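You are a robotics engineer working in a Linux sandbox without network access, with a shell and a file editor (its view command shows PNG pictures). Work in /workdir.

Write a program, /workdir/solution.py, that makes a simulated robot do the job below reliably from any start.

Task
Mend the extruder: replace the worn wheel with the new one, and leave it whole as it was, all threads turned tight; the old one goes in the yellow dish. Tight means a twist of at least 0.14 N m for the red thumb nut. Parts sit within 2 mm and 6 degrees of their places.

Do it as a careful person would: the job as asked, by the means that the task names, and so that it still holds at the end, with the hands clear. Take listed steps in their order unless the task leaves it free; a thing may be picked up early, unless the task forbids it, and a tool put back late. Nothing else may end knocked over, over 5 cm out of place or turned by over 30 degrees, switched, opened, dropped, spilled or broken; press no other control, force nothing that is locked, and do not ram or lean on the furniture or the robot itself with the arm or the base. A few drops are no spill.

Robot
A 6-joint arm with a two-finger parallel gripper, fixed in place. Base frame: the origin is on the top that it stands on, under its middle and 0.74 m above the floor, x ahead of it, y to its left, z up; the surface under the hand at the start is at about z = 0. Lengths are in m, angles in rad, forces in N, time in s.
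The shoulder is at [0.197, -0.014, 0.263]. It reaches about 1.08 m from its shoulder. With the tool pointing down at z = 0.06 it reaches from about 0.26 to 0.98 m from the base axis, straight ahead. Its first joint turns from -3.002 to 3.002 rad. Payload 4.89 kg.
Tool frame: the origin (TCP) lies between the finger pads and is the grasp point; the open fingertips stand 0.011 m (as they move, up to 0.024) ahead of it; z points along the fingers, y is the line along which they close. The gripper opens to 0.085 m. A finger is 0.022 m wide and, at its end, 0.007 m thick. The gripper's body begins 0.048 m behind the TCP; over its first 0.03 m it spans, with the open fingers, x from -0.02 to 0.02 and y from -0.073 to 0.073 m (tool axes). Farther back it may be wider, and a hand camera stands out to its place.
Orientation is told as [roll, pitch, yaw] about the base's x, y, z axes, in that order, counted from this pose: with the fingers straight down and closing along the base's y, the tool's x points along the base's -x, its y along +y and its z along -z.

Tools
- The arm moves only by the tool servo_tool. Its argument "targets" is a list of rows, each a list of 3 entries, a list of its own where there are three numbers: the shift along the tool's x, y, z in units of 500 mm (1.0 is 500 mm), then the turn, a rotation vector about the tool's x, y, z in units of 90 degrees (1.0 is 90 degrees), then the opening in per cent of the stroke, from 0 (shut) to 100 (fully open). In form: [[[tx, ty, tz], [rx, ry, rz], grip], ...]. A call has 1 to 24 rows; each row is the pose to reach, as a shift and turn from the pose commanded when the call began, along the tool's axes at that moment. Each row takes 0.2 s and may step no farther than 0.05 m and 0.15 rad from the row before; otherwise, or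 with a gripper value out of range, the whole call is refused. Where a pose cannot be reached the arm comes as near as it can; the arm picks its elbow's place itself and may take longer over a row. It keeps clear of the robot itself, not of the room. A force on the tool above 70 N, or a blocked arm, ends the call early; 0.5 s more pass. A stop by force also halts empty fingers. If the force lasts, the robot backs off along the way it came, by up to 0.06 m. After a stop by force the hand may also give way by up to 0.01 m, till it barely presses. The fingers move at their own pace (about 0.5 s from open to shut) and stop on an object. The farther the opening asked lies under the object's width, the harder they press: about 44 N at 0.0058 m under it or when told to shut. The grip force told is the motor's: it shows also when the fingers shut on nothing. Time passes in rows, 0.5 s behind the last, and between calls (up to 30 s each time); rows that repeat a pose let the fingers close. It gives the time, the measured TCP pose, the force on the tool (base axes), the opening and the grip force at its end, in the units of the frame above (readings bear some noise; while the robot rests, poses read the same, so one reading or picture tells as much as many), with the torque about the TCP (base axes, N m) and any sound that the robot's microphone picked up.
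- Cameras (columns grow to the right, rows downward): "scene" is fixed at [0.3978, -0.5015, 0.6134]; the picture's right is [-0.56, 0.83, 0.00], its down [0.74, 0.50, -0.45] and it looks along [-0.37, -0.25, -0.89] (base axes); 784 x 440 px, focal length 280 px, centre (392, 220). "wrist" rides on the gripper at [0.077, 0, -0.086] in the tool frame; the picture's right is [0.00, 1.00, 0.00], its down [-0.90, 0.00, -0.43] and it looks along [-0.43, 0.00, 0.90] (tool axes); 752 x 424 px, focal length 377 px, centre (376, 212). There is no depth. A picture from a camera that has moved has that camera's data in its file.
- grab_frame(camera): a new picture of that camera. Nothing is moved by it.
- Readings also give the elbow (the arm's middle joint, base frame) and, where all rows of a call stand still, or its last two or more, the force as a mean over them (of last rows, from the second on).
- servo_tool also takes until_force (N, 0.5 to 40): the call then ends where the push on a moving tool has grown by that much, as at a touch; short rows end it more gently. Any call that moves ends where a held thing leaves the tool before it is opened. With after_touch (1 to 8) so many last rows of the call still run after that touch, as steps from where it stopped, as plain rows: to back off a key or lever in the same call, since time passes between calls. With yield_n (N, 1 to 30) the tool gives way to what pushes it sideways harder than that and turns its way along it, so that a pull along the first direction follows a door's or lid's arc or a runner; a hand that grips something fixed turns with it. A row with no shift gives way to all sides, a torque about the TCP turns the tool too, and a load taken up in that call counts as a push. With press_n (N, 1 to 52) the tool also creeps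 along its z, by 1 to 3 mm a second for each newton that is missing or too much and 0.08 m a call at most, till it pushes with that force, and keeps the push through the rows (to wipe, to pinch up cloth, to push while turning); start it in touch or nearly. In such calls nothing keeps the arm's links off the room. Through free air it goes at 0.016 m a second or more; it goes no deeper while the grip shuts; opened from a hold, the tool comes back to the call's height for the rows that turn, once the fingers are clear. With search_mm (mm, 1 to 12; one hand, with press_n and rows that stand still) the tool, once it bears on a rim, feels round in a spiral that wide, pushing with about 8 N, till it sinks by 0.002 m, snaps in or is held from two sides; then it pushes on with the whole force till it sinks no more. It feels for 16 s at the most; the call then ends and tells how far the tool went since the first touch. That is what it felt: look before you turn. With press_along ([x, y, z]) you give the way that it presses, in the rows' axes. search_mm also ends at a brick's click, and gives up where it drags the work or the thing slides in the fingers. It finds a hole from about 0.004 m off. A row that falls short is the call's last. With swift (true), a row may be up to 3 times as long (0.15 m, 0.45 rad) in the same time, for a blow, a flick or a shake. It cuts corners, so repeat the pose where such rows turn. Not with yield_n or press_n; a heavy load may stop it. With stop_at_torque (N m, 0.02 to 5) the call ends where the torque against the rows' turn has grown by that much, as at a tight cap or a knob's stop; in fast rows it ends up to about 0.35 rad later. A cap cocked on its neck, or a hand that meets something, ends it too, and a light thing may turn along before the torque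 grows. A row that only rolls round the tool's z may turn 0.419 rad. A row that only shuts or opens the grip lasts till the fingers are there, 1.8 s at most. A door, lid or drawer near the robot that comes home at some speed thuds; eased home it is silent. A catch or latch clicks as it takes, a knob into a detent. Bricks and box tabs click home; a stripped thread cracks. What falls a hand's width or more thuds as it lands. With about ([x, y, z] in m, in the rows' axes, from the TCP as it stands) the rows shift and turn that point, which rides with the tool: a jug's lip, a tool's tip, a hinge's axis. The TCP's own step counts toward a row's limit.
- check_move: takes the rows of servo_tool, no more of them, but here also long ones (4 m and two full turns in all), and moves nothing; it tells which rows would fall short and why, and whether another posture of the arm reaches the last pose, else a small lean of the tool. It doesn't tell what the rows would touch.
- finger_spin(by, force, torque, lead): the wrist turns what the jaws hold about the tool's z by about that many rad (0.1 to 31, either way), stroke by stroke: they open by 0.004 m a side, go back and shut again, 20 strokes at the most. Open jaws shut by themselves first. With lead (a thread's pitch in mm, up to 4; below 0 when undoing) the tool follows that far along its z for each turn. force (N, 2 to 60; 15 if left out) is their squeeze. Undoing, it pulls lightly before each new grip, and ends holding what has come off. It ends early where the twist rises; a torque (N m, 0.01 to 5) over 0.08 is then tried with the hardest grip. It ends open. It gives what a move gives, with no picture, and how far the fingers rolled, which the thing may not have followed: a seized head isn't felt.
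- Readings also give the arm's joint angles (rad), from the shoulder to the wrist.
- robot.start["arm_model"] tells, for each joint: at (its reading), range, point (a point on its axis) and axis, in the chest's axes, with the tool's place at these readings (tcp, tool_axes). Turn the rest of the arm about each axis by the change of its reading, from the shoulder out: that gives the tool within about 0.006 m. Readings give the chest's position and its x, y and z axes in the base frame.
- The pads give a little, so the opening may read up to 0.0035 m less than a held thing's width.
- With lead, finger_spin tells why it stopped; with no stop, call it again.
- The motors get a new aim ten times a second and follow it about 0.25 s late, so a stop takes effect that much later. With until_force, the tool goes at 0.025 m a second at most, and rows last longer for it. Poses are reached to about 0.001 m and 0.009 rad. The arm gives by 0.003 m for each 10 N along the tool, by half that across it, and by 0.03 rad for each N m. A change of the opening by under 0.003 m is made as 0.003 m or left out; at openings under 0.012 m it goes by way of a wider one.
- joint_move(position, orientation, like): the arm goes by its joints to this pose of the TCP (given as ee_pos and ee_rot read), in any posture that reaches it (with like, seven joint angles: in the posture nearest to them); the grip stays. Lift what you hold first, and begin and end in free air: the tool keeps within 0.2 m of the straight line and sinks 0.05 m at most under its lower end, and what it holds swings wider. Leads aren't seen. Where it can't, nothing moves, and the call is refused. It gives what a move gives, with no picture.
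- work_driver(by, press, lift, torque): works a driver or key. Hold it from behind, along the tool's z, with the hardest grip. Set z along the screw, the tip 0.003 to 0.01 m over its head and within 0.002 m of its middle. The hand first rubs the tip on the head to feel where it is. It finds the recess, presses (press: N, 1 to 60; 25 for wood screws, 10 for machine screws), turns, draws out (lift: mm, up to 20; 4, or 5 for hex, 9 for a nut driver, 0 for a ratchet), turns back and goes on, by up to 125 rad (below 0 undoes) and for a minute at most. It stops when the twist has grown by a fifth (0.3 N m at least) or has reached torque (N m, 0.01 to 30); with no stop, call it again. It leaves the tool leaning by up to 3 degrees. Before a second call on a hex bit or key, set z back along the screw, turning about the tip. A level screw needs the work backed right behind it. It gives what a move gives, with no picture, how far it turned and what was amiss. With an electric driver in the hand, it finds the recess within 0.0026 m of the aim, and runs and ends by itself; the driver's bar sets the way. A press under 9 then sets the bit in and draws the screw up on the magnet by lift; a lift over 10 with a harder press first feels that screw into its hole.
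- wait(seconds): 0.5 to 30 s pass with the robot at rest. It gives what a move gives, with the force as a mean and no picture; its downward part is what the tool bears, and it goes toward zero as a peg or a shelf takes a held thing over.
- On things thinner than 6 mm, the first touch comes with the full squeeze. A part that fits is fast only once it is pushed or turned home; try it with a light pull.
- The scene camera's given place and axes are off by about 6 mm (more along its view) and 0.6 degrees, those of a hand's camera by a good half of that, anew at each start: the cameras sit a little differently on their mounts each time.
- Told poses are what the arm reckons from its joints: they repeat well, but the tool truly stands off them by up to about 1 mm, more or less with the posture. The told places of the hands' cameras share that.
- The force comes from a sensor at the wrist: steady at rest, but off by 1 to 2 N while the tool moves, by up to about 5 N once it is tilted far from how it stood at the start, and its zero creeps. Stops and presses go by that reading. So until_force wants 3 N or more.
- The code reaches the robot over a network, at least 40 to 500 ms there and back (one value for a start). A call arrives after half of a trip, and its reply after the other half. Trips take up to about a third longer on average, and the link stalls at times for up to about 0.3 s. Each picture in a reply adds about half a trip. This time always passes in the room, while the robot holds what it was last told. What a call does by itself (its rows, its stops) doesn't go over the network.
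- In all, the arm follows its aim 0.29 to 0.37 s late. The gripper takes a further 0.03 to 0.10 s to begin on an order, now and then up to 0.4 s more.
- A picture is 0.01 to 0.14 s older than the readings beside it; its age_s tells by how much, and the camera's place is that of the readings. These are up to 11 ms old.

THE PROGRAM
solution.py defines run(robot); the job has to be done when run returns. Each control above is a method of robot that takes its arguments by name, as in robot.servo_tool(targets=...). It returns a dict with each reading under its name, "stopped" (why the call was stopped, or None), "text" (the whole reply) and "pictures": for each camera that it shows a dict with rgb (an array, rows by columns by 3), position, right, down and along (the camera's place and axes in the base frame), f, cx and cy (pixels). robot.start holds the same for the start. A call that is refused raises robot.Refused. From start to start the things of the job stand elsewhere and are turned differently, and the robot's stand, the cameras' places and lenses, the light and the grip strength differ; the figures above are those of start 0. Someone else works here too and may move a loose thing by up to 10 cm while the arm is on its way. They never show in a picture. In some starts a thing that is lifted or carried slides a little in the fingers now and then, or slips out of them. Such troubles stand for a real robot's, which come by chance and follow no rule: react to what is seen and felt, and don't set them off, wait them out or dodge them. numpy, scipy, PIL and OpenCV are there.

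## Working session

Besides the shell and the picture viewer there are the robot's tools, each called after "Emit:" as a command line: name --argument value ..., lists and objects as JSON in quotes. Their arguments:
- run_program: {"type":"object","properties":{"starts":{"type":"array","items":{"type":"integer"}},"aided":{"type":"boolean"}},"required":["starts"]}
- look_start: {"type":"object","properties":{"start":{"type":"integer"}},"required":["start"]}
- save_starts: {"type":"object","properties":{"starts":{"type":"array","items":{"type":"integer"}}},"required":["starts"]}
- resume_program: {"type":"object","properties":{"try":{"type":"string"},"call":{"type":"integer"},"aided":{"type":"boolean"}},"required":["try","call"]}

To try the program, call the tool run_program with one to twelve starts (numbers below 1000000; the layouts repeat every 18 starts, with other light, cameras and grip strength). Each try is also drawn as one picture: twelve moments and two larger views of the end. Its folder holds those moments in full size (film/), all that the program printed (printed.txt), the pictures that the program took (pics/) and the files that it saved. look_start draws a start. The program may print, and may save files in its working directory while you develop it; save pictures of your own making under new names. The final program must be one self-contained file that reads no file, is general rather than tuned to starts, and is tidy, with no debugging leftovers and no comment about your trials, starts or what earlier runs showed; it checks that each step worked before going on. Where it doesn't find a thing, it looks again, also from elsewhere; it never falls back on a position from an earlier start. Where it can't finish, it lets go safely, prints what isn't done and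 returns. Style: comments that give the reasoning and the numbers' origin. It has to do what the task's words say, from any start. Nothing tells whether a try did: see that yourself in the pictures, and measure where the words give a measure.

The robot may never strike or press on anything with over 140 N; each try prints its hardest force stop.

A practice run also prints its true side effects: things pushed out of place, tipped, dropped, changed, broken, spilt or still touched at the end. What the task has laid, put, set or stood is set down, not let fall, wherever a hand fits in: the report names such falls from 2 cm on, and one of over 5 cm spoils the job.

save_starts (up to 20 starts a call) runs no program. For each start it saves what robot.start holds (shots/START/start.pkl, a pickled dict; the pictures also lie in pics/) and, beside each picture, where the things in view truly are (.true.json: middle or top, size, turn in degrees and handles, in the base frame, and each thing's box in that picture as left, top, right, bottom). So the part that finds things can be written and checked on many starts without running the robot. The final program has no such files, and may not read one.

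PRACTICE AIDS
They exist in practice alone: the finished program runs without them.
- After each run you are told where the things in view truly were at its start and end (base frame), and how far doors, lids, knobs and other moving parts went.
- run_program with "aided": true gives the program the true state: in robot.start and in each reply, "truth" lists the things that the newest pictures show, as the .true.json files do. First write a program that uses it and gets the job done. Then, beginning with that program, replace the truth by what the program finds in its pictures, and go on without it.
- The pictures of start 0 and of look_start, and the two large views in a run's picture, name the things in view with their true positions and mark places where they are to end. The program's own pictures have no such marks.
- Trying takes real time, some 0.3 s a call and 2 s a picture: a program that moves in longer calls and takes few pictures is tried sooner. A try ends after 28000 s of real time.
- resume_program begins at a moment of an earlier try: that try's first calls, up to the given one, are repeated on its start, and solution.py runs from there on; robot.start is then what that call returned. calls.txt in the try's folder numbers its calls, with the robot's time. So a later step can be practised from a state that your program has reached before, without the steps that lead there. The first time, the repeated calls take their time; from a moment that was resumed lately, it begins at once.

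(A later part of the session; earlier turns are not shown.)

```bash
cd /workdir && cat build.sh && wc -l src/*.py solution.py && cat src/p4_job.py
```

```text
#!/bin/bash
cd /workdir; cat src/p*.py > solution.py
if [ "$1" != final ]; then cat dev/tail.py >> solution.py; [ -n "$1" ] && cat "$1" >> solution.py; fi
python3 -m py_compile solution.py && wc -l solution.py
   166 src/p1_model.py
   404 src/p2_vision.py
   154 src/p3_arm.py
   695 src/p4_job.py
  1419 solution.py
  2838 total

# ---------------------------------------------------------------- the job

class Eyes:
    """Where things are: the hand camera, its calibration, and what it has last seen."""

    def __init__(self, robot):
        self.robot, self.arm = robot, Arm(robot)
        self.mount, self.cast = np.zeros(6), 1.0                    # the hand camera's errors
        self.extruder = np.array([0, 0, PLATE_THICKNESS, 0, 0.0])   # its pose, refreshed at every step
        self.bench, self.open_table = None, None
        self.fitted = {FAR_NUT, NEAR_NUT, COVER, WORN_WHEEL}        # the parts that are on the extruder
        self.last_seen = {}                                         # the loose ones, as last seen or left

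    def level(self, height):
        return self.extruder[2] + height

    def at(self, x, z=0.0):
        return posed([x, 0.0, z], self.extruder)

    def home(self, part):
        """The pose of a part on its seat."""
        return np.r_[self.at(part.x, part.seat + part.height / 2), self.extruder[3], 0.0]

    def yaws(self, place, *turns):
        return [yaw for yaw in self.extruder[3] + np.array(turns) if self.arm.can_face(place, yaw)]

    def travel(self, place, yaw, pitch=0.0, opening=None, rest=0):
        """Up, across above the extruder's height, and down. The fingers open or shut only while they are above it."""
        self.arm.rise(self.level(CARRY))
        over = np.r_[place[:2], max(self.level(CARRY), place[2])]
        self.arm.move(over, yaw, pitch, opening, rest=rest)
        if over[2] > place[2]:
            self.arm.move(place, yaw, pitch)

    def look(self):
        picture = self.robot.grab_frame(camera='wrist')['pictures']['wrist']
        fingers = [box(*ends) @ self.arm.attitude.T + self.arm.position for ends in finger_boxes(self.arm.opening)]
        return View(picture, self.mount, self.cast, fingers)

    def corrected(self, views):
        return [View(view.picture, self.mount, self.cast, view.fingers) for view in views]

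    def look_from(self, place, height, yaw):
        """Empty fingers open wide, out of the picture's middle."""
        opening = None if self.arm.squeezing else 0.085
        self.travel([place[0], place[1], self.level(height)], yaw, opening=opening, rest=2)
        return self.look()

    def overview(self):
        return [self.look_from(self.extruder, WIDE, self.yaws(self.extruder, QUARTER, -QUARTER)[0])]

    def from_both_sides(self, x=0.0, height=WIDE):
        return [self.look_from(self.at(x), height, yaw) for yaw in self.yaws(self.at(x), -QUARTER, QUARTER)]

    # -------- finding the extruder and calibrating the camera on it

    def places_to_search(self):
        """The dish lies by the extruder and shows best from afar; then red pairs, then all the reach ahead."""
        arm = self.arm
        pictures = [self.robot.grab_frame(camera='scene')['pictures']['scene'], *self.robot.start['pictures'].values()]
        views = [self.look()] + [View(picture) for picture in pictures]
        places = [place for sizes in ((0.08, 0.102), (0.06, 0.12)) for view in views
                  for place in view.blobs('yellow', 0.025, *sizes)]
        places += [pose[:3] for view in views for pose in nut_pairs(view)] + [arm.position]
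        angles = sorted(np.arange(-2, 2.1, 0.8), key=lambda angle: abs(angle - arm.bearing(arm.position)))
        places += [arm.axis + 0.55 * turn(angle)[:, 0] for angle in angles]
        tried = []
        for place in places:
            reachable = 0.2 < arm.distance(place) < 0.95 and abs(arm.bearing(place)) < 2.4
            if reachable and all(apart(place, other) > 0.12 for other in tried):
                tried.append(place)
                yield arm.axis + np.clip(arm.distance(place), 0.42, 0.75) * turn(arm.bearing(place))[:, 0]

    def fit_mount(self, views, *stages):
        """Fit the extruder's pose and the camera's mount together, and return how well its worst part matches.

        Views from opposite sides tell the two apart. The mount is held stiffly to the 3 to 5 mm and
        0.006 rad that it may be off, since the points of one edge err together. Each stage names the
        solids to use, and how far to look for their edges.
        """
        def scene(values):
            return [(view, camera, posed(solid, values), colour) for view in views
                    for camera in [Camera(view.picture, values[5:])] for solid, colour in solids]

        spread = [0.005, 0.005, 0, 0.05, 0] + [0.003, 0.003, 0.005] + [0.006] * 3
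        values = np.r_[self.extruder, self.mount]
        for solids, reaches in stages:
            values, matches = fit(scene, values, spread, reaches, stiffness=2)
        match = min(mean_match(column) for column in matches.reshape(len(views), -1).T)
        if match > 0.45:
            self.extruder, self.mount = values[:5], values[5:]
        return match

    def find_extruder(self):
        """The leaflet shows the extruder life-size, but only the real one fits from opposite sides."""
        self.arm.rise(SEARCH)
        for place in self.places_to_search():
            found = []
            for side in (0, QUARTER, -QUARTER):
                self.arm.sweep([place[0], place[1], SEARCH], self.arm.bearing(place) + side)
                view = self.look()
                found += [fit_solids([view], ASSEMBLED, pose, [0.005, 0.005, 0, 0.1, 0], (4, 2.5))
                          for pose in nut_pairs(view)]
            tried = []
            for pose, match in sorted(found, key=lambda item: -item[1]):
                if match < 0.35 or not 0.28 < self.arm.distance(pose) < 0.9 or any(apart(pose, p) < 0.03 for p in tried):
                    continue
                tried.append(pose)
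                self.extruder, views = pose, []
                # Not all from over its middle, where its turn and the camera's would look alike.
                for x, side in ((0.10, -QUARTER), (0.05, 0), (0, QUARTER)):
                    for yaw in self.yaws(self.at(x), side):
                        self.arm.sweep(self.at(x, WIDE), yaw)
                        views.append(self.look())
                self.cast = self.cast * Bench(pose, 1).cast(views)
                views = self.corrected(views)
                # The nuts go first: nothing near them is red, so they are caught from farthest off.
                if self.fit_mount(views, (ASSEMBLED[:2], (30, 20)), (ASSEMBLED, (14, 7, 4, 2.5))) > 0.45:
                    return views
        raise Setback('the extruder was not found')

    def survey(self):
        """A touch on the cover gives the true height; close views then fix the camera to a few tenths of a mm."""
        wide = self.find_extruder()
        expected = self.level(NUT_SEAT) + fingertip(0)
        self.travel(self.at(0, CARRY), self.yaws(self.extruder, QUARTER, -QUARTER)[0], opening=0.0)
        if self.arm.lower(expected + 0.012, 4, step=0.004) or not self.arm.lower(expected - 0.015, 4, step=0.001):
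            raise Setback('the cover is not where it was seen')
        self.extruder[2] += self.arm.position[2] - expected
        close = [self.look_from(self.extruder, CARRY + 0.005, yaw)
                 for yaw in self.yaws(self.extruder, QUARTER, 0, -QUARTER)]
        if self.fit_mount(close + wide, (ASSEMBLED, (12, 6, 3, 2.5))) <= 0.45:
            raise Setback('the extruder does not look as it should')
        close, wide = self.corrected(close), self.corrected(wide)
        cap = box((-0.003,) * 3, (0.003,) * 3)
        blue = {end: sum(view.share('blue', posed(cap + FITTING * [end, side, 1], self.extruder))
                         for view in close + wide for side in (-1, 1)) for end in (-1, 1)}
        self.bench = Bench(self.extruder, max(blue, key=blue.get))
        self.open_table = self.bench.open_table(wide)
        for part in (NEW_WHEEL, DISH):
            for pose in self.spot(part, wide, 0.45)[:1]:
                self.last_seen[part] = pose

    # -------- the extruder's state

    def inspect(self):
        """Look at the extruder from its end and its side, and find its pose anew: it has 1 mm of play in its nest."""
        yaws = sorted(self.yaws(self.extruder, 0, QUARTER, -QUARTER)[:2], key=lambda yaw: abs(wrap(yaw - self.arm.yaw)))
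        views = [self.look_from(self.extruder, CARRY + 0.005, yaw) for yaw in yaws]
        pose, match = max((fit_solids(views, [solid], self.extruder, [0.002, 0.002, 0, 0.02, 0])
                           for solid in (on_extruder(COVER), (DECK, 'orange'))), key=lambda item: item[1])
        if match > 0.55:
            self.extruder = pose
        return views

    def on_pin(self, part, views):
        """The part's pose if it is over its pins, be it on its seat or held up above it; else None."""
        # Brass mirrors the deck, so of the new wheel only the top face counts.
        solid = part.solid[part.solid[:, 2] > 0] if part is NEW_WHEEL else part.solid
        home, free = self.home(part), 0.03 * (not part.round)
        highest = part.pin_top - part.seat
        best, best_match = None, 0.5
        for lift, pitch in itertools.product(np.arange(0, highest, 0.004), (0,) if part.round else (0, -0.12, 0.12)):
            pose, match = fit_solids(views, [(solid, part.colour)], home + [0, 0, lift, 0, pitch],
                                     [0.001, 0.001, 0.002, free, free], (5, 3, 2.5))
            if (match > best_match and apart(pose, home) < 0.003 and -0.002 < pose[2] - home[2] < highest + 0.001
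                    and coloured_as(part, pose, views)):
                best, best_match = pose, match
            if best_match > 0.75:
                break
        (self.fitted.discard if best is None else self.fitted.add)(part)
        return best

    def seated(self, part, pose):
        """The task allows 2 mm; 0.03 rad lifts the cover's end by about as much."""
        return pose is not None and pose[2] - self.home(part)[2] < 0.002 and abs(pose[4]) < 0.03

    def mouth_of_thread(self, nut, views):
        """Where a loose nut rests on its stud. The cover has play on the studs, so the stud itself is sought."""
        stud, match = fit_solids(views, [(cylinder(STUD_RADIUS, NUT_SEAT, STUD_TOP), 'steel')],
                                 np.r_[self.at(nut.x), 0, 0], [0.001, 0.001, 0, 0, 0], (4, 2.5))
        place = stud if match > 0.5 else self.at(nut.x)
        return np.r_[place[:2], self.level(THREAD_START + nut.height / 2), self.extruder[3], 0.0]

    # -------- loose parts

    def spot(self, part, views, least):
        """Poses at which the part matches at least so well, the likeliest first."""
        bench, before = self.bench, self.last_seen.get(part)
        # The extruder's own dark foot and motor are ruled out, as far as the part could not lie there.
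        taken = bench.under(self.extruder, *((0.10, 0.046) if part.round else (0.15, 0.12)))
        guesses = bench.likely_poses(part, views, 0.0, self.open_table & ~taken, 5)
        if part.round and (part in NUTS) == (COVER in self.fitted):
            guesses += bench.likely_poses(part, views, part.seat, bench.under(self.extruder, 0.105, 0.052), 2)
        twins = [self.home(nut) if nut in self.fitted else self.last_seen.get(nut)
                 for nut in NUTS if part in NUTS and nut is not part]
        found = []
        for guess in guesses:
            pose, match = fit_any_way_up(part, views, guess)
            if (match > least and abs(pose[2] - guess[2]) < 0.016 and coloured_as(part, pose, views)
                    and all(twin is None or apart(pose, twin) > 0.012 for twin in twins)):
                if part in NUTS and not pose[4] and upside_down(pose, guess[2], before):
                    pose = turned_over(pose)
                if before is not None:
                    match -= apart(pose, before)
                    if not part.round:
                        # Both ends look alike; the one nearest to the last known keeps the cover as it was.
                        pose[3] = before[3] + wrap(2 * (pose[3] - before[3])) / 2
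                found.append((match, pose))
        return [pose for _, pose in sorted(found, key=lambda item: -item[0])]

    def look_closely(self, place):
        """Two views at right angles, with the camera neither behind the extruder nor out by the leaflet."""
        def drawback(yaw):
            line = np.array(place[:3]) - np.outer([0, 0.03, 0.06, 0.1], turn(yaw)[:, 0])
            cells = self.bench.cells(line)
            behind = (np.abs(self.bench.X[cells]) < 0.06) & (np.abs(self.bench.Y[cells]) < 0.033)
            return 9 * behind[1:3].any() + 90 * max(self.bench.past_edge[cells][3] - 0.03, 0)

        yaws = sorted(self.yaws(place, 0, QUARTER, -QUARTER, np.pi),
                      key=lambda yaw: drawback(yaw) + abs(wrap(yaw - self.arm.yaw)))
        second = next(yaw for yaw in yaws[1:] if abs(wrap(yaw - yaws[0])) < 2)
        return [self.look_from(place, CLOSE, yaw) for yaw in (yaws[0], second)]

    def places_to_look(self, part):
        """Where the part was last seen, then wherever wide views from several sides suggest."""
        if part in self.last_seen:
            yield self.last_seen[part]
        for x in (0.0, 0.17, -0.08):
            yield from self.spot(part, self.from_both_sides(x), 0.4)[:2]

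    def find(self, part):
        """A loose thing's pose, and close views of it from right above."""
        for place in self.places_to_look(part):
            for _ in range(2):
                views = self.look_closely(place)
                # A cover that lies flat matches by 0.9 or more; below 0.8 it is on a slant.
                poses = self.spot(part, views, {DISH: 0.5, COVER: 0.8}.get(part, 0.6))
                if not poses:
                    break
                if apart(poses[0], place) < 0.04:
                    self.last_seen[part] = poses[0]
                    return poses[0], views
                place = poses[0]
        raise Setback(f'the {part.name} was not found')


class Hands(Eyes):
    """Taking, carrying and setting down."""

    def __init__(self, robot):
        super().__init__(robot)
        self.held = None            # the part in the fingers,
        self.in_hand = None         # its pose in the hand's axes,
        self.in_hand_match = 0.0    # and how well the picture matched that pose when it was taken
        self.way_back = {}          # where parts stood on the plate when they were last picked up

    @staticmethod
    def grip_offset(part, part_pitch=0.0, pitch=0.0, ahead=0.0):
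        """Where a part's middle is to be in the hand's axes: the lowest corner of the pads just clears its support."""
< truncated lines 273-425 >
...eld] = pose + [0, 0, 0, 0, pitch + self.in_hand[4]]
        self.release()

    def empty_hand(self):
        """Set down what the fingers still hold, or note where it has left them."""
        if self.held and self.arm.holds(self.held):
            spot = self.way_back.pop(self.held, None)
            if spot is None:
                spot = self.free_spot(self.held, self.from_both_sides(0.14, CLOSE))
            self.put_down(spot, early=np.inf)
        elif self.held:
            self.last_seen[self.held] = np.r_[self.arm.position[:2], self.level(0), self.arm.yaw, 0.0]
        self.release()

    def slanting_grips(self, middle, axes, body, heights):
        """The grips with room for a level hand on the cover, across its width or its thickness, the best first."""
        grips = []
        for (part, across), side, along, bite in itertools.product(zip((COVER, COVER_ON_EDGE), axes.T[1:]), (-1, 1),
                                                                   np.linspace(-0.04, 0.04, 9), (0.008, 0.002)):
            yaw, tips = np.arctan2(across[1], across[0]) + side * QUARTER, middle + along * axes[:, 0]
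            # The tips go past the middle of the lower side, and open around all that stands between them.
            floor = self.level(min(heights[self.bench.cells(tips)], 0) + TIP_GAP)
            tips[2] = max(tips[2] - abs(across[2]) * part.width / 2 - bite, floor)
            x, y, z = ((body - tips) @ turn(yaw)).T
            between = y[(np.abs(x) < 0.014) & (z > -0.005)]
            # Jaws that meet a side at over 50 degrees skid off it, and the palm is 70 mm above the tips.
            if abs(across[2]) > 0.76 or not len(between) or np.ptp(between) + ROOMY > 0.085 or z.max() > 0.064:
                continue
            opening = np.ptp(between) + ROOMY
            tcp = tips + turn(yaw) @ [0, (between.min() + between.max()) / 2, fingertip(part.width)]
            gap = self.bench.room(heights, underside(finger_boxes(opening) + BODY_BOXES), tcp[None], [yaw])[0, 0]
            length = axes[:, 0] @ turn(yaw)
            lean = -np.arctan(length[2] / length[0])
            # Best is a roomy grip square to the sides and near the middle, from which pitching lays the cover flat.
            merit = (min(gap, 0.012) / 2 + bite / 2 - 0.008 * across[2] ** 2 - 0.04 * abs(along)
                     - 0.002 * (part is COVER_ON_EDGE) - 0.002 * max(lean, 0))
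            if gap > 0.001 and self.arm.can_face(tcp, yaw):
                grips.append((merit, part, tcp, yaw, opening, z.max(), lean))
        return [grip[1:] for grip in sorted(grips, key=lambda grip: -grip[0])]

    def push_out(self, pose, body, heights):
        """Push the cover 4 cm with shut fingers, toward where it and the open fingers around it have room."""
        bench, middle, hand = self.bench, pose[:3], underside(finger_boxes(0) + BODY_BOXES)
        gripping = self.hand_points(COVER, self.grip_offset(COVER), 0.0)
        yaws, pushes = self.yaws(middle, *np.arange(-3, 4) * np.pi / 6), []
        for axes in map(turn, np.arange(12) * np.pi / 6):
            x, y, z = ((body - middle) @ axes).T
            end = np.r_[middle[:2], self.level(COVER.height / 2)] + 0.04 * axes[:, 0]
            for_cover = bench.room(heights, (body - middle) * [1, 1, 0], end[None], [0.0]).max()
            holds = end + np.outer([-0.035, 0, 0.035], turn(pose[3])[:, 0])
            gain = (min(for_cover, 0.01) + min(bench.room(heights, gripping, holds, [pose[3]]).max(), 0.01)
                    - max(bench.past_edge[bench.cells(end)], 0))
            for aside in (0, 0.6 * y.min(), 0.6 * y.max()):
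                # The fingers reach 14 mm from their middle; they come down 4 mm before the first point in their lane.
                first = np.argmin(x + (np.abs(y - aside) > 0.014))
                tips = middle + axes @ [x[first] - 0.018, aside, z[first] - 0.002]
                tips[2] = max(tips[2], self.level(TIP_GAP))
                lane = tips + fingertip(0) * UP + np.outer([0, 0.025, 0.05], axes[:, 0])
                for_hand = bench.room(heights, hand, lane, yaws).min(axis=1)
                merit = 5 * min(for_hand.max(), 0.004) + gain - 0.2 * abs(aside) + 0.005 * np.random.random()
                pushes.append((merit, lane, yaws[for_hand.argmax()]))
        _, lane, yaw = max(pushes, key=lambda push: push[0])
        self.travel(np.r_[lane[0, :2], body[:, 2].max() + fingertip(0) + 0.012], yaw, opening=0.0)
        if not self.arm.lower(lane[0, 2], 4):
            self.arm.move(lane[-1], step=0.001, until_force=5)
        self.release()

    def lay_out_cover(self):
        """Bring the cover from where it leans, stands or is hemmed in after a fall to lie flat in the open."""
        views = self.from_both_sides(-0.06) + self.from_both_sides(0.1)
        # The robot's own body is dark too, and overhangs the near end of the plate.
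        region = (self.bench.past_edge < 0) & (self.arm.distance(self.bench.points(0.0).T).T > NEAREST)
        middle, axes, match = self.bench.slanting_cover(views, region)
        if match < 0.65:
            raise Setback('the cover was not found')
        pose = self.last_seen[COVER] = np.r_[middle, np.arctan2(axes[1, 0], axes[0, 0]), 0.0]
        body = lattice(COVER.solid[0], COVER.solid[-1], 0.003) @ axes.T + middle
        heights = self.heights(views, [body])
        for part, tcp, yaw, opening, depth, lean in self.slanting_grips(middle, axes, body, heights):
            if self.arm.reaches(tcp, yaw, 0.0):
                spot = self.free_spot(COVER, views, np.clip(-lean, 0, PITCH_FORTH))
                try:
                    self.grasp_at(part, tcp, yaw, 0.0, opening, depth)
                except Setback:
                    self.release()
                    break
                self.held, self.in_hand_match, self.last_seen[COVER] = part, 0.0, spot
                self.in_hand = np.r_[((middle - self.arm.position) @ self.arm.attitude) * [1, 0, 1], 0, lean]
                return self.put_down(spot + [0, 0, (part.height - COVER.height) / 2, 0, 0], PITCH_FORTH, early=np.inf)
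        self.push_out(pose, body, heights)

    def find(self, part):
        try:
            return super().find(part)
        except Setback:
            if part is not COVER:
                raise
        self.lay_out_cover()
        return super().find(part)

    def pick_up(self, part, ahead=0.0, upright=True):
        """Find a loose part and take it with a level hand.

        One that has toppled is rolled on by pitching the hand, till it tips upright as it is set down;
        one that only a leaning hand gets at is moved to a free spot first. Turning a nut over takes two rolls.
        """
        for _ in range(5):
            pose, views = self.find(part)
            # The height of what it lies on is known better than pictures tell its own.
            support = self.heights(views, [posed(part.solid, pose)])[self.bench.cells(pose[:3])]
            if abs(pose[2] - self.level(support + part.half_height(pose[4]))) < 0.003:
                pose[2] = self.level(support + part.half_height(pose[4]))
            toppled = abs(pose[4]) > 1
            yaw, pitch, room = self.best_grip(part, pose, views, ahead)
            if part is COVER and room < 0.001:
                self.lay_out_cover()
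                continue
            if not (upright and (toppled or pitch)):
                if support == 0:
                    self.way_back[part] = np.r_[pose[:2], self.level(part.height / 2), yaw, 0.0]
                return self.take(part, pose, yaw, pitch, ahead)
            views += self.from_both_sides()
            yaw, pitch, _ = self.best_grip(part, pose, views, wanted=PITCH_BACK * toppled)
            most = PITCH_FORTH if toppled else pitch
            spot = self.free_spot(part, views, most)
            self.take(part, pose, yaw, pitch)
            self.put_down(spot, most)
        raise Setback(f'the {part.name} could not be set upright in the open')

    def thread_on(self, pose, force):
        """Lower the held part over its pins to a pose, feeling for them if it lands on their tips."""
        part = self.held
        depth = self.level(part.pin_top) - (pose[2] - part.height / 2)
        self.carry(pose, depth + 0.010)
        if not self.follow_slide() or abs(self.in_hand[4]) > 0.12 or np.any(
                np.abs(self.in_hand[:3] - self.grip_offset(part, ahead=self.ahead(part))) > [0.004, 0.002, 0.006]):
            raise Setback(f'the {part.name} has slid too far in the fingers')
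        tcp, pitch = self.hand_for(pose)
        self.arm.settle(tcp + (depth + 0.005) * UP, pose[3], pitch)
        for feel in (False, True):
            if feel:
                self.arm.move(self.arm.aim, rest=2, press_n=force, search_mm=3)
                self.check_hold()
            self.arm.lower(tcp[2] - 0.002, force, step=0.001)
            self.check_hold()
            if self.arm.position[2] - tcp[2] < depth - 0.003:
                return
        raise Setback(f'the {part.name} did not go over its pin')

    def ahead(self, part):
        return self.bench.facing * WHEEL_AHEAD * (part in WHEELS)


class Job(Hands):
    """The steps. Each may be begun again after a setback, since it starts from what it sees."""

    def spin_nut(self, nut, ending, **how):
        """Turn the nut till finger_spin tells that ending. The thread has 6.5 turns, and a call makes 2 or 3."""
        self.held = None
        for _ in range(5):
            stopped = self.arm.spin(force=40, **how)
            if ending in stopped:
                return
            if 'nothing' in stopped:
                break
            if apart(self.at(nut.x), self.arm.position) > 0.0015:
                self.arm.move(np.r_[self.at(nut.x)[:2], self.arm.aim[2]], pitch=0.0)
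        raise Setback(f'the {nut.name} does not follow the fingers')

    def lift_off(self, part, pose):
        """Take a part from its pins into the hand; a nut is unscrewed for that."""
        if part in NUTS:
            self.grasp(part, pose, pose[3])
            self.spin_nut(part, 'come off', by=-31, lead=-THREAD_PITCH)
            self.held, self.in_hand, self.in_hand_match = part, np.r_[self.grip_offset(part), 0, 0], 0.0
        else:
            self.take(part, pose, pose[3], ahead=self.ahead(part))
        self.fitted.discard(part)

    def out_of_the_way(self, pose):
        """Whether a part that has slipped lies neither on the extruder nor in the dish."""
        return pose[2] < self.level(0.02) and apart(pose, self.last_seen.get(DISH, pose)) > DISH.length / 2

    def take_off(self, part):
        spot = self.free_spot(part, self.overview())
        pose = self.on_pin(part, self.inspect())
        if pose is not None:
            self.lift_off(part, pose)
        elif self.out_of_the_way(self.find(part)[0]):
            return
        else:
            self.pick_up(part)
        self.put_down(spot)

    def worn_wheel_in_dish(self):
        wheel, views = self.find(WORN_WHEEL)
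        dish = (self.spot(DISH, views, 0.5) or [None])[0]
        return dish is not None and np.all(np.abs((wheel - dish)[:3] @ turn(dish[3])) < [0.036, 0.029, 0.006])

    def scrap(self):
        dish = self.find(DISH)[0]
        pose = None if COVER in self.fitted else self.on_pin(WORN_WHEEL, self.inspect())
        if pose is None:
            self.pick_up(WORN_WHEEL, upright=False)
        else:
            self.lift_off(WORN_WHEEL, pose)
        self.put_down(np.r_[dish[:2], self.level(DISH_FLOOR + WORN_WHEEL.height / 2), self.extruder[3], 0.0], most=0)
        if not self.worn_wheel_in_dish():
            raise Setback('the worn wheel is not in the dish')

    def put_on(self, part):
        """Bring a wheel or the cover down on its seat, or screw a nut down till it is tight."""
        views = self.inspect()
        pose = self.on_pin(part, views)
        if pose is None:
            target = self.mouth_of_thread(part, views) if part in NUTS else self.home(part)
            self.pick_up(part, self.ahead(part))
            # A nut only has to be set on; the others are pushed home.
            self.thread_on(target, 6 if part in NUTS else 12)
            self.last_seen[part] = target
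            # Spinning needs the hand on the stud's axis; after a slide or a search it takes a new grip.
            if part in NUTS and (apart(self.arm.position, target) > 0.0015 or abs(self.in_hand[4]) > 0.03
                                 or abs(self.in_hand[2] - self.grip_offset(part)[2]) > 0.002):
                self.release()
                self.grasp(part, target, target[3])
        elif part in NUTS:
            self.grasp(part, pose, pose[3])
        if part in NUTS:
            self.spin_nut(part, 'torque asked', by=31, lead=THREAD_PITCH, torque=TIGHTEN_TO)
        self.release()
        pose = self.on_pin(part, self.inspect())
        if not self.seated(part, pose):
            if pose is not None:
                self.lift_off(part, pose)
            raise Setback(f'the {part.name} is not down on its seat')

    def check_dish(self):
        if not self.worn_wheel_in_dish():
            self.scrap()

    def steps(self):
        return [('find the extruder', self.survey),
                ('take off the far nut', self.take_off, FAR_NUT),
                ('take off the near nut', self.take_off, NEAR_NUT),
                ('take off the cover', self.take_off, COVER),
                ('put the worn wheel in the dish', self.scrap),
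                ('fit the new wheel', self.put_on, NEW_WHEEL),
                ('fit the cover', self.put_on, COVER),
                ('screw on the near nut', self.put_on, NEAR_NUT),
                ('screw on the far nut', self.put_on, FAR_NUT),
                ('try the near nut again, now that the cover has settled', self.put_on, NEAR_NUT),
                ('see that the worn wheel is still in the dish', self.check_dish)]

    def attempt(self, step, *args):
        """Returns whether the step was done."""
        for _ in range(TRIES):
            try:
                self.empty_hand()
                step(*args)
                return True
            except (Setback, self.robot.Refused) as setback:
                print(f'Setback: {setback}.')
        return False

    def stand_clear(self):
        """Rise and swing left, which takes the shoulder away from the leaflet."""
        self.arm.rise(SEARCH)
        angle = self.arm.bearing(self.arm.aim) + 0.4
        place = self.arm.axis + max(self.arm.distance(self.arm.aim), 0.5) * turn(angle)[:, 0]
        self.arm.sweep([place[0], place[1], SEARCH], angle)


def run(robot):
    job = Job(robot)
    to_do = job.steps()
    while to_do and job.attempt(*to_do[0][1:]):
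        to_do.pop(0)
    job.attempt(job.stand_clear)
    if to_do:
        print(f'Not done: {"; ".join(step[0] for step in to_do)}.')
    else:
        print('Done: the new wheel is in, the cover is on, both nuts are tight and the worn wheel is in the dish.')
```

```bash
cd /workdir && cat src/p3_arm.py
```

```text
# ---------------------------------------------------------------- the arm

FINGERS_DOWN = np.diag([-1.0, 1.0, -1.0])       # the tool's axes at zero roll, pitch and yaw


def yaw_and_pitch(attitude):
    return np.array([np.arctan2(-attitude[0, 1], attitude[1, 1]), -np.arcsin(attitude[2, 0])])


class Arm:
    """Absolute moves on top of servo_tool, whose rows count from the pose last commanded.

    The hand's axes are x away from the camera, y along the jaws and z up the fingers, so that
    turn(yaw, pitch) is its attitude, and a pitch above zero lifts the camera.
    """

    def __init__(self, robot):
        self.robot, self.reply, self.grip = robot, robot.start, 100.0
        model = robot.start['arm_model']
        self.axis = np.array(robot.start['chest position']) + np.array(model['point'][0])
        # With the fingers down, the tool stands this far beside the plane in which the arm folds.
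        self.offset = abs((np.array(model['point'][6]) - model['point'][0]) @ np.array(model['axis'][1]))
        self.aim, self.aim_attitude = self.position, self.attitude

    @property
    def position(self):
        return np.array(self.reply['ee_pos'])

    @property
    def attitude(self):
        return Rotation.from_euler('xyz', self.reply['ee_rot']).as_matrix()

    @property
    def yaw(self):
        return yaw_and_pitch(self.aim_attitude)[0]

    @property
    def opening(self):
        return self.reply['gripper_width']

    @property
    def squeezing(self):
        return self.opening - 0.085 * self.grip / 100 > 0.003

    def holds(self, part):
        """The pads give, so a held part may read up to 3.5 mm narrower than it is."""
        return self.squeezing and -0.0036 < self.opening - part.width < 0.003

    def bearing(self, place):
        return np.arctan2(place[1] - self.axis[1], place[0] - self.axis[0])

    def distance(self, place):
        return apart(place, self.axis)

    def swing(self, place):
        """The first joint's angle with the fingers down over this place."""
        return self.bearing(place) - np.arcsin(np.minimum(self.offset / self.distance(place), 1.0))

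    def can_face(self, place, yaw):
        """Whether the last joint (3.05 rad either way) has that yaw in its range, with some to spare."""
        return np.abs(wrap(yaw - self.swing(place))) < 2.8

    def rotation(self, place, yaw, pitch):
        """The change of yaw and pitch on the way to a pose, turning the way that keeps the wrist in range."""
        start, swings = yaw_and_pitch(self.aim_attitude), (self.swing(self.aim), self.swing(place))
        change = wrap(swings[1] - swings[0]) + wrap(yaw - swings[1]) - wrap(start[0] - swings[0])
        if np.linalg.norm(place - self.aim) < 0.1 and abs(wrap(change)) < 0.1:
            change = wrap(change)
        return np.array([change, pitch - start[1]])

    def row(self, shift, rotation):
        tool = self.aim_attitude @ FINGERS_DOWN
        target = turn(*yaw_and_pitch(self.aim_attitude) + rotation) @ FINGERS_DOWN
        vector = Rotation.from_matrix(tool.T @ target).as_rotvec()
        if abs(rotation[0]) > np.pi:    # the long way round
            vector *= 1 - 2 * np.pi / np.linalg.norm(vector)
        return [list(shift @ tool / 0.5), list(vector / QUARTER), self.grip]

    def reaches(self, place, yaw, pitch):
        """Whether the hand can go over a place at its present height, and straight down to it."""
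        over, rotation = np.r_[place[:2], self.aim[2]] - self.aim, self.rotation(place, yaw, pitch)
        rows = [self.row(share * over, share * rotation) for share in (0.25, 0.5, 0.75, 1)]
        return 'would fall short' not in self.robot.check_move(targets=rows + [self.row(place - self.aim, rotation)])

    def move(self, place, yaw=None, pitch=None, opening=None, step=0.04, rest=0, **guards):
        """Go straight to a pose; what is left out stays. Returns whether a guard or the arm's reach ended it early."""
        if opening is not None:
            self.grip = float(np.clip(100 * opening / 0.085, 0, 100))
        place, now = np.array(place, float), yaw_and_pitch(self.aim_attitude)
        yaw, pitch = now[0] if yaw is None else yaw, now[1] if pitch is None else pitch
        while True:
            shift, rotation = place - self.aim, self.rotation(place, yaw, pitch)
            # Rows keep under the 0.05 m and 0.15 rad allowed, and a call's turn under half a circle.
            count = int(max(np.ceil(np.linalg.norm(shift) / step), np.ceil(np.linalg.norm(rotation) / 0.125), 1))
            shares = np.arange(1, min(count, 24 - rest) + 1) / count
            rows = [self.row(share * shift, share * rotation) for share in shares]
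            self.reply = self.robot.servo_tool(targets=rows + rows[-1:] * (rest if shares[-1] == 1 else 0), **guards)
            stopped = self.reply['stopped'] or ''
            if 'as much as was asked' in stopped and shift.any():
                # After a touch the commanded pose stays on the move's line.
                self.aim = self.aim + shift * ((self.position - self.aim) @ shift) / (shift @ shift)
                return True
            if stopped or 'press_n' in guards or 'out of reach' in self.reply['text']:
                self.aim, self.aim_attitude = self.position, self.attitude
                if stopped and not guards:
                    raise Setback('a part slipped out of the fingers' if 'left the tool' in stopped else stopped)
                return True
            # The arm lands on a grid of about 1 mm and half a degree, so its readings mend the tally only in part.
            reached = turn(*yaw_and_pitch(self.aim_attitude) + shares[-1] * rotation)
            error = Rotation.from_matrix(reached.T @ self.attitude).as_rotvec()
            self.aim_attitude = reached @ Rotation.from_rotvec(0.3 * error).as_matrix()
            self.aim = 0.7 * (self.aim + shares[-1] * shift) + 0.3 * self.position
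            if shares[-1] == 1:
                return False

    def rise(self, z, step=0.02):
        if self.aim[2] < z - 0.002:
            self.move([self.aim[0], self.aim[1], z], step=step)

    def lower(self, z, force, step=0.002):
        """Go straight down to z; returns whether something was touched on the way."""
        return self.move([self.aim[0], self.aim[1], z], step=step, until_force=force)

    def sweep(self, place, yaw):
        """Go to a place around the base rather than across it, at the greater of the two heights."""
        z = max(self.aim[2], place[2])
        self.rise(z)
        first, span = self.bearing(self.aim), self.bearing(place) - self.bearing(self.aim)
        legs, near = int(abs(span) / 0.6) + 1, self.distance(self.aim)
        for share in np.arange(1, legs) / legs:
            radius, angle = near + share * (self.distance(place) - near), first + share * span
            self.move([self.axis[0] + radius * np.cos(angle), self.axis[1] + radius * np.sin(angle), z], angle, 0.0)
        if z > place[2] + 0.01:
            self.move([place[0], place[1], z], yaw, 0.0)
        self.move(place, yaw, 0.0, rest=1)

    def settle(self, place, yaw, pitch):
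        """Come to rest on the grid point nearest to a place."""
        for _ in range(4):
            if self.move(place, yaw, pitch, step=0.02, rest=1) or apart(self.position, place) < 0.0006:
                break

    def jaws(self, opening):
        self.grip = float(np.clip(100 * opening / 0.085, 0, 100))
        self.reply = self.robot.servo_tool(targets=[[[0, 0, 0], [0, 0, 0], self.grip]])

    def spin(self, **how):
        """Call finger_spin, and return why it stopped."""
        self.reply = self.robot.finger_spin(**how)
        self.grip = max(100 * (self.opening - SQUEEZE * (self.reply['finger_force'] > 5)) / 0.085, 0.0)
        self.aim, self.aim_attitude = self.position, self.attitude
        return self.reply['stopped'] or ''
```

```bash
cd /workdir && sed -n 265,430p src/p4_job.py
```

```text
        return np.array([ahead, 0.0, above_tips]) @ turn(0, pitch) - fingertip(part.width) * UP

    @staticmethod
    def hand_points(part, offset, pitch):
        """The underside of the open hand, from the middle of the part."""
        return underside(finger_boxes(part.width + ROOMY) + BODY_BOXES, pitch) - turn(0, pitch) @ offset

    def heights(self, views, ignore=()):
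        return self.bench.heights(views, self.fitted, self.last_seen.get(DISH), ignore)

    def free_spot(self, part, views, pitch=0.0):
        """A pose for the part on bare plate, near by, with room for the hand both level and at that pitch."""
        arm, bench = self.arm, self.bench
        heights = self.heights(views)
        places = bench.points(part.height / 2)[::5, ::5][bench.past_edge[::5, ::5] < -0.015]
        # A pitched hand leans outward or to the right, where its wrist stays off the table and the leaflet.
        yaws = self.extruder[3] + np.array([0, -QUARTER] if pitch else [0, QUARTER, -QUARTER])
        half = np.array([part.length, part.width, part.height - 0.002]) / 2
        for_part = bench.room(np.where(bench.past_edge > -0.004, 1, heights), underside([(-half, half)]), places, yaws)
        hand = np.vstack([self.hand_points(part, self.grip_offset(part, 0, lean), lean) for lean in {0.0, pitch}])
        for_hand = bench.room(heights, hand, places, yaws)
        # The shoulder passes close by the leaflet as the arm swings right, so spots to the right cost extra.
        cost = (np.maximum(apart(places.T, self.extruder), 0.1 + part.length)
                + 1.5 * np.maximum(arm.swing(self.extruder) - arm.swing(places.T), 0)
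                + 4 * np.maximum(0.028 - for_part, 0) + 6 * np.maximum(0.016 - for_hand, 0)
                + 100 * np.maximum(0.006 - np.minimum(for_part, for_hand), 0) + 0.02 * np.arange(len(yaws))[:, None])
        cost[~arm.can_face(places.T, yaws[:, None]) | (arm.distance(places.T) < NEAREST)
             | (arm.distance(places.T) > 0.9 - 0.24 * np.sin(pitch))] = np.inf
        k, i = np.unravel_index(cost.argmin(), cost.shape)
        return np.r_[places[i], yaws[k], 0.0]

    def best_grip(self, part, pose, views, ahead=0.0, wanted=0.0):
        """The hand's yaw, pitch and room at a loose part: in reach, clear of things, and near the wanted pitch."""
        heights = self.heights(views, [posed(part.solid, pose)])
        if part.round and abs(np.sin(pose[4])) < 0.5:
            turns = np.arange(-11, 12) * np.pi / 12
            yaws, costs = self.extruder[3] + turns, 0.0005 * np.abs(turns)
        else:
            yaws, costs = pose[3] + np.array([0, np.pi]), np.array([0, 0.008 * (part not in WHEELS)])
        grips = []
        for pitch in {wanted, 0.6 * wanted, 0.0, 0.2, 0.4} if part.round else {0.0}:
            offset = self.grip_offset(part, pose[4], pitch, ahead)
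            gaps = self.bench.room(heights, self.hand_points(part, offset, pitch), pose[None, :3], yaws)[:, 0]
            # 4 mm of room are needed, and more is welcome.
            merits = (np.minimum(gaps, 0.004) + np.minimum(gaps, 0.016) / 4
                      - costs - 0.009 * abs(pitch - wanted) - 0.003 * (pitch > 0))
            grips += [(merit, gap, yaw, pitch, pose[:3] - turn(yaw, pitch) @ offset)
                      for merit, gap, yaw in zip(merits, gaps, yaws)]
        for _, gap, yaw, pitch, tcp in sorted(grips, key=lambda grip: -grip[0]):
            if self.arm.can_face(tcp, yaw) and self.arm.reaches(tcp, yaw, pitch):
                return yaw, pitch, gap
        raise Setback(f'the {part.name} is out of reach')

    def grasp_at(self, part, tcp, yaw, pitch, opening, depth):
        """Come down around a part, by that depth from its top, and shut the fingers on it."""
        above = tcp + (depth + 0.012) * UP
        self.travel(above, yaw, pitch, opening)
        self.arm.settle(above, yaw, pitch)
        if self.arm.lower(tcp[2], 5, step=0.003) and self.arm.position[2] > tcp[2] + 0.003:
            raise Setback(f'something is in the way of the fingers at the {part.name}')
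        self.arm.jaws(part.width - SQUEEZE)
        if not self.arm.holds(part):
            raise Setback(f'the fingers missed the {part.name}')

    def grasp(self, part, pose, yaw, pitch=0.0, ahead=0.0):
        tcp = pose[:3] - turn(yaw, pitch) @ self.grip_offset(part, pose[4], pitch, ahead)
        self.grasp_at(part, tcp, yaw, pitch, part.width + ROOMY, 2 * part.half_height(pose[4]))

    def take(self, part, pose, yaw, pitch=0.0, ahead=0.0):
        """Grasp a part, and note just how it sits in the fingers."""
        self.grasp(part, pose, yaw, pitch, ahead)
        # A pitch counts the other way when the hand faces a part's other end; a wheel is alike both ways up.
        lean = pose[4] * np.sign(np.cos(yaw - pose[3])) if part not in WHEELS else pose[4]
        lean -= 2 * np.pi * (lean > 1) + pitch
        self.held, self.in_hand = part, np.r_[((pose[:3] - self.arm.position) @ self.arm.attitude) * [1, 0, 1], 0, lean]
        view = self.look_in_hand()
        seen, self.in_hand_match = self.fit_held(view, self.in_hand, slid=False)
        if self.in_hand_match > 0.45:
            self.in_hand = seen
        # From this near, the place of the bore's dark mouth shows for sure which way up a nut is.
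        if part in NUTS and not lean and (view.share('dark', posed(part.mouth(-1), turned_over(seen)))
                                          > view.share('dark', posed(part.mouth(1), seen))):
            self.in_hand = turned_over(seen)
            raise Setback(f'the {part.name} is upside down')

    def look_in_hand(self):
        view = self.look()
        view.camera.refer_to(self.arm.position, self.arm.attitude)
        return view

    def fit_held(self, view, guess, slid):
        """One picture tells depth poorly, so depth and lean stay as known unless the part has slid."""
        return fit_loose(self.held, [view], guess, [0.003, 0.0003, 0.003 * slid, 0, 0.15 * slid], (8, 4, 2.5))

    def follow_slide(self):
        """See whether the held part has slid in the fingers, and if so where to. Returns whether its pose is known."""
        view = self.look_in_hand()
        pose, match = self.fit_held(view, self.in_hand, slid=False)
        if abs(pose[0] - self.in_hand[0]) < 0.0008 and match > max(self.in_hand_match - 0.25, 0.45):
            return True
        starts = [self.in_hand + [0, 0, dz, 0, lean] for dz in (0, -0.004, 0.004) for lean in (0, -0.3, 0.3)]
        # Of two poses that look alike, the one nearer to the old is the likelier.
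        pose, match = max((self.fit_held(view, start, slid=True) for start in starts),
                          key=lambda item: item[1] - 15 * np.linalg.norm((item[0] - self.in_hand)[:3]))
        if match > 0.55:
            self.in_hand, self.in_hand_match = pose, match
        return match > 0.55

    def check_hold(self):
        if not self.arm.holds(self.held):
            raise Setback(f'the {self.held.name} slipped out of the fingers')

    def hand_for(self, pose, most=0.3):
        """The hand's place and pitch that stand the held part at a pose, or as upright as `most` pitch can."""
        pitch = np.clip(-self.in_hand[4], -0.3, most)
        lift = self.held.half_height(pitch + self.in_hand[4]) - self.held.height / 2
        return pose[:3] + lift * UP - turn(pose[3], pitch) @ self.in_hand[:3], pitch

    def carry(self, pose, clearance, most=0.3):
        """Lift the held part gently over the extruder's height, and bring it above a pose."""
        tcp, pitch = self.hand_for(pose, most)
        hangs = self.held.half_height(self.in_hand[4]) - self.in_hand[2]
        self.arm.rise(self.level(max(CARRY, STUD_TOP + 0.014 + hangs)), step=0.012)
        self.check_hold()
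        self.arm.move([tcp[0], tcp[1], self.arm.aim[2]], pose[3], pitch, step=0.025)
        self.check_hold()
        self.arm.move(tcp + clearance * UP, pose[3], pitch, step=0.02)
        self.check_hold()

    def release(self):
        if self.arm.squeezing:
            self.arm.jaws(self.arm.opening + ROOMY)
            if self.held is COVER_ON_EDGE:
                # The hand cannot lay it over; one finger tips it, and the other keeps out of its way.
                self.arm.jaws(COVER.width + ROOMY)
                self.arm.move(self.arm.aim + COVER.width * turn(self.arm.yaw)[:, 1], until_force=5)
        self.held = None
        self.arm.rise(self.level(CARRY))

    def put_down(self, pose, most=0.3, early=0.010):
        """Set the held part down by touch, and let go once it stands, unless it touches more than `early` too high."""
        self.carry(pose, 0.030, most)
        self.follow_slide()
        tcp, pitch = self.hand_for(pose, most)
        self.arm.move(tcp + 0.022 * UP, pose[3], pitch)
        self.arm.lower(tcp[2] - 0.014, 4)
        self.check_hold()
        if self.arm.position[2] > tcp[2] + early:
            raise Setback(f'something is in the way under the {self.held.name}')
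        self.last_seen[self.held] = pose + [0, 0, 0, 0, pitch + self.in_hand[4]]
        self.release()

    def empty_hand(self):
        """Set down what the fingers still hold, or note where it has left them."""
        if self.held and self.arm.holds(self.held):
            spot = self.way_back.pop(self.held, None)
            if spot is None:
                spot = self.free_spot(self.held, self.from_both_sides(0.14, CLOSE))
            self.put_down(spot, early=np.inf)
        elif self.held:
            self.last_seen[self.held] = np.r_[self.arm.position[:2], self.level(0), self.arm.yaw, 0.0]
        self.release()

    def slanting_grips(self, middle, axes, body, heights):
        """The grips with room for a level hand on the cover, across its width or its thickness, the best first."""
        grips = []
```

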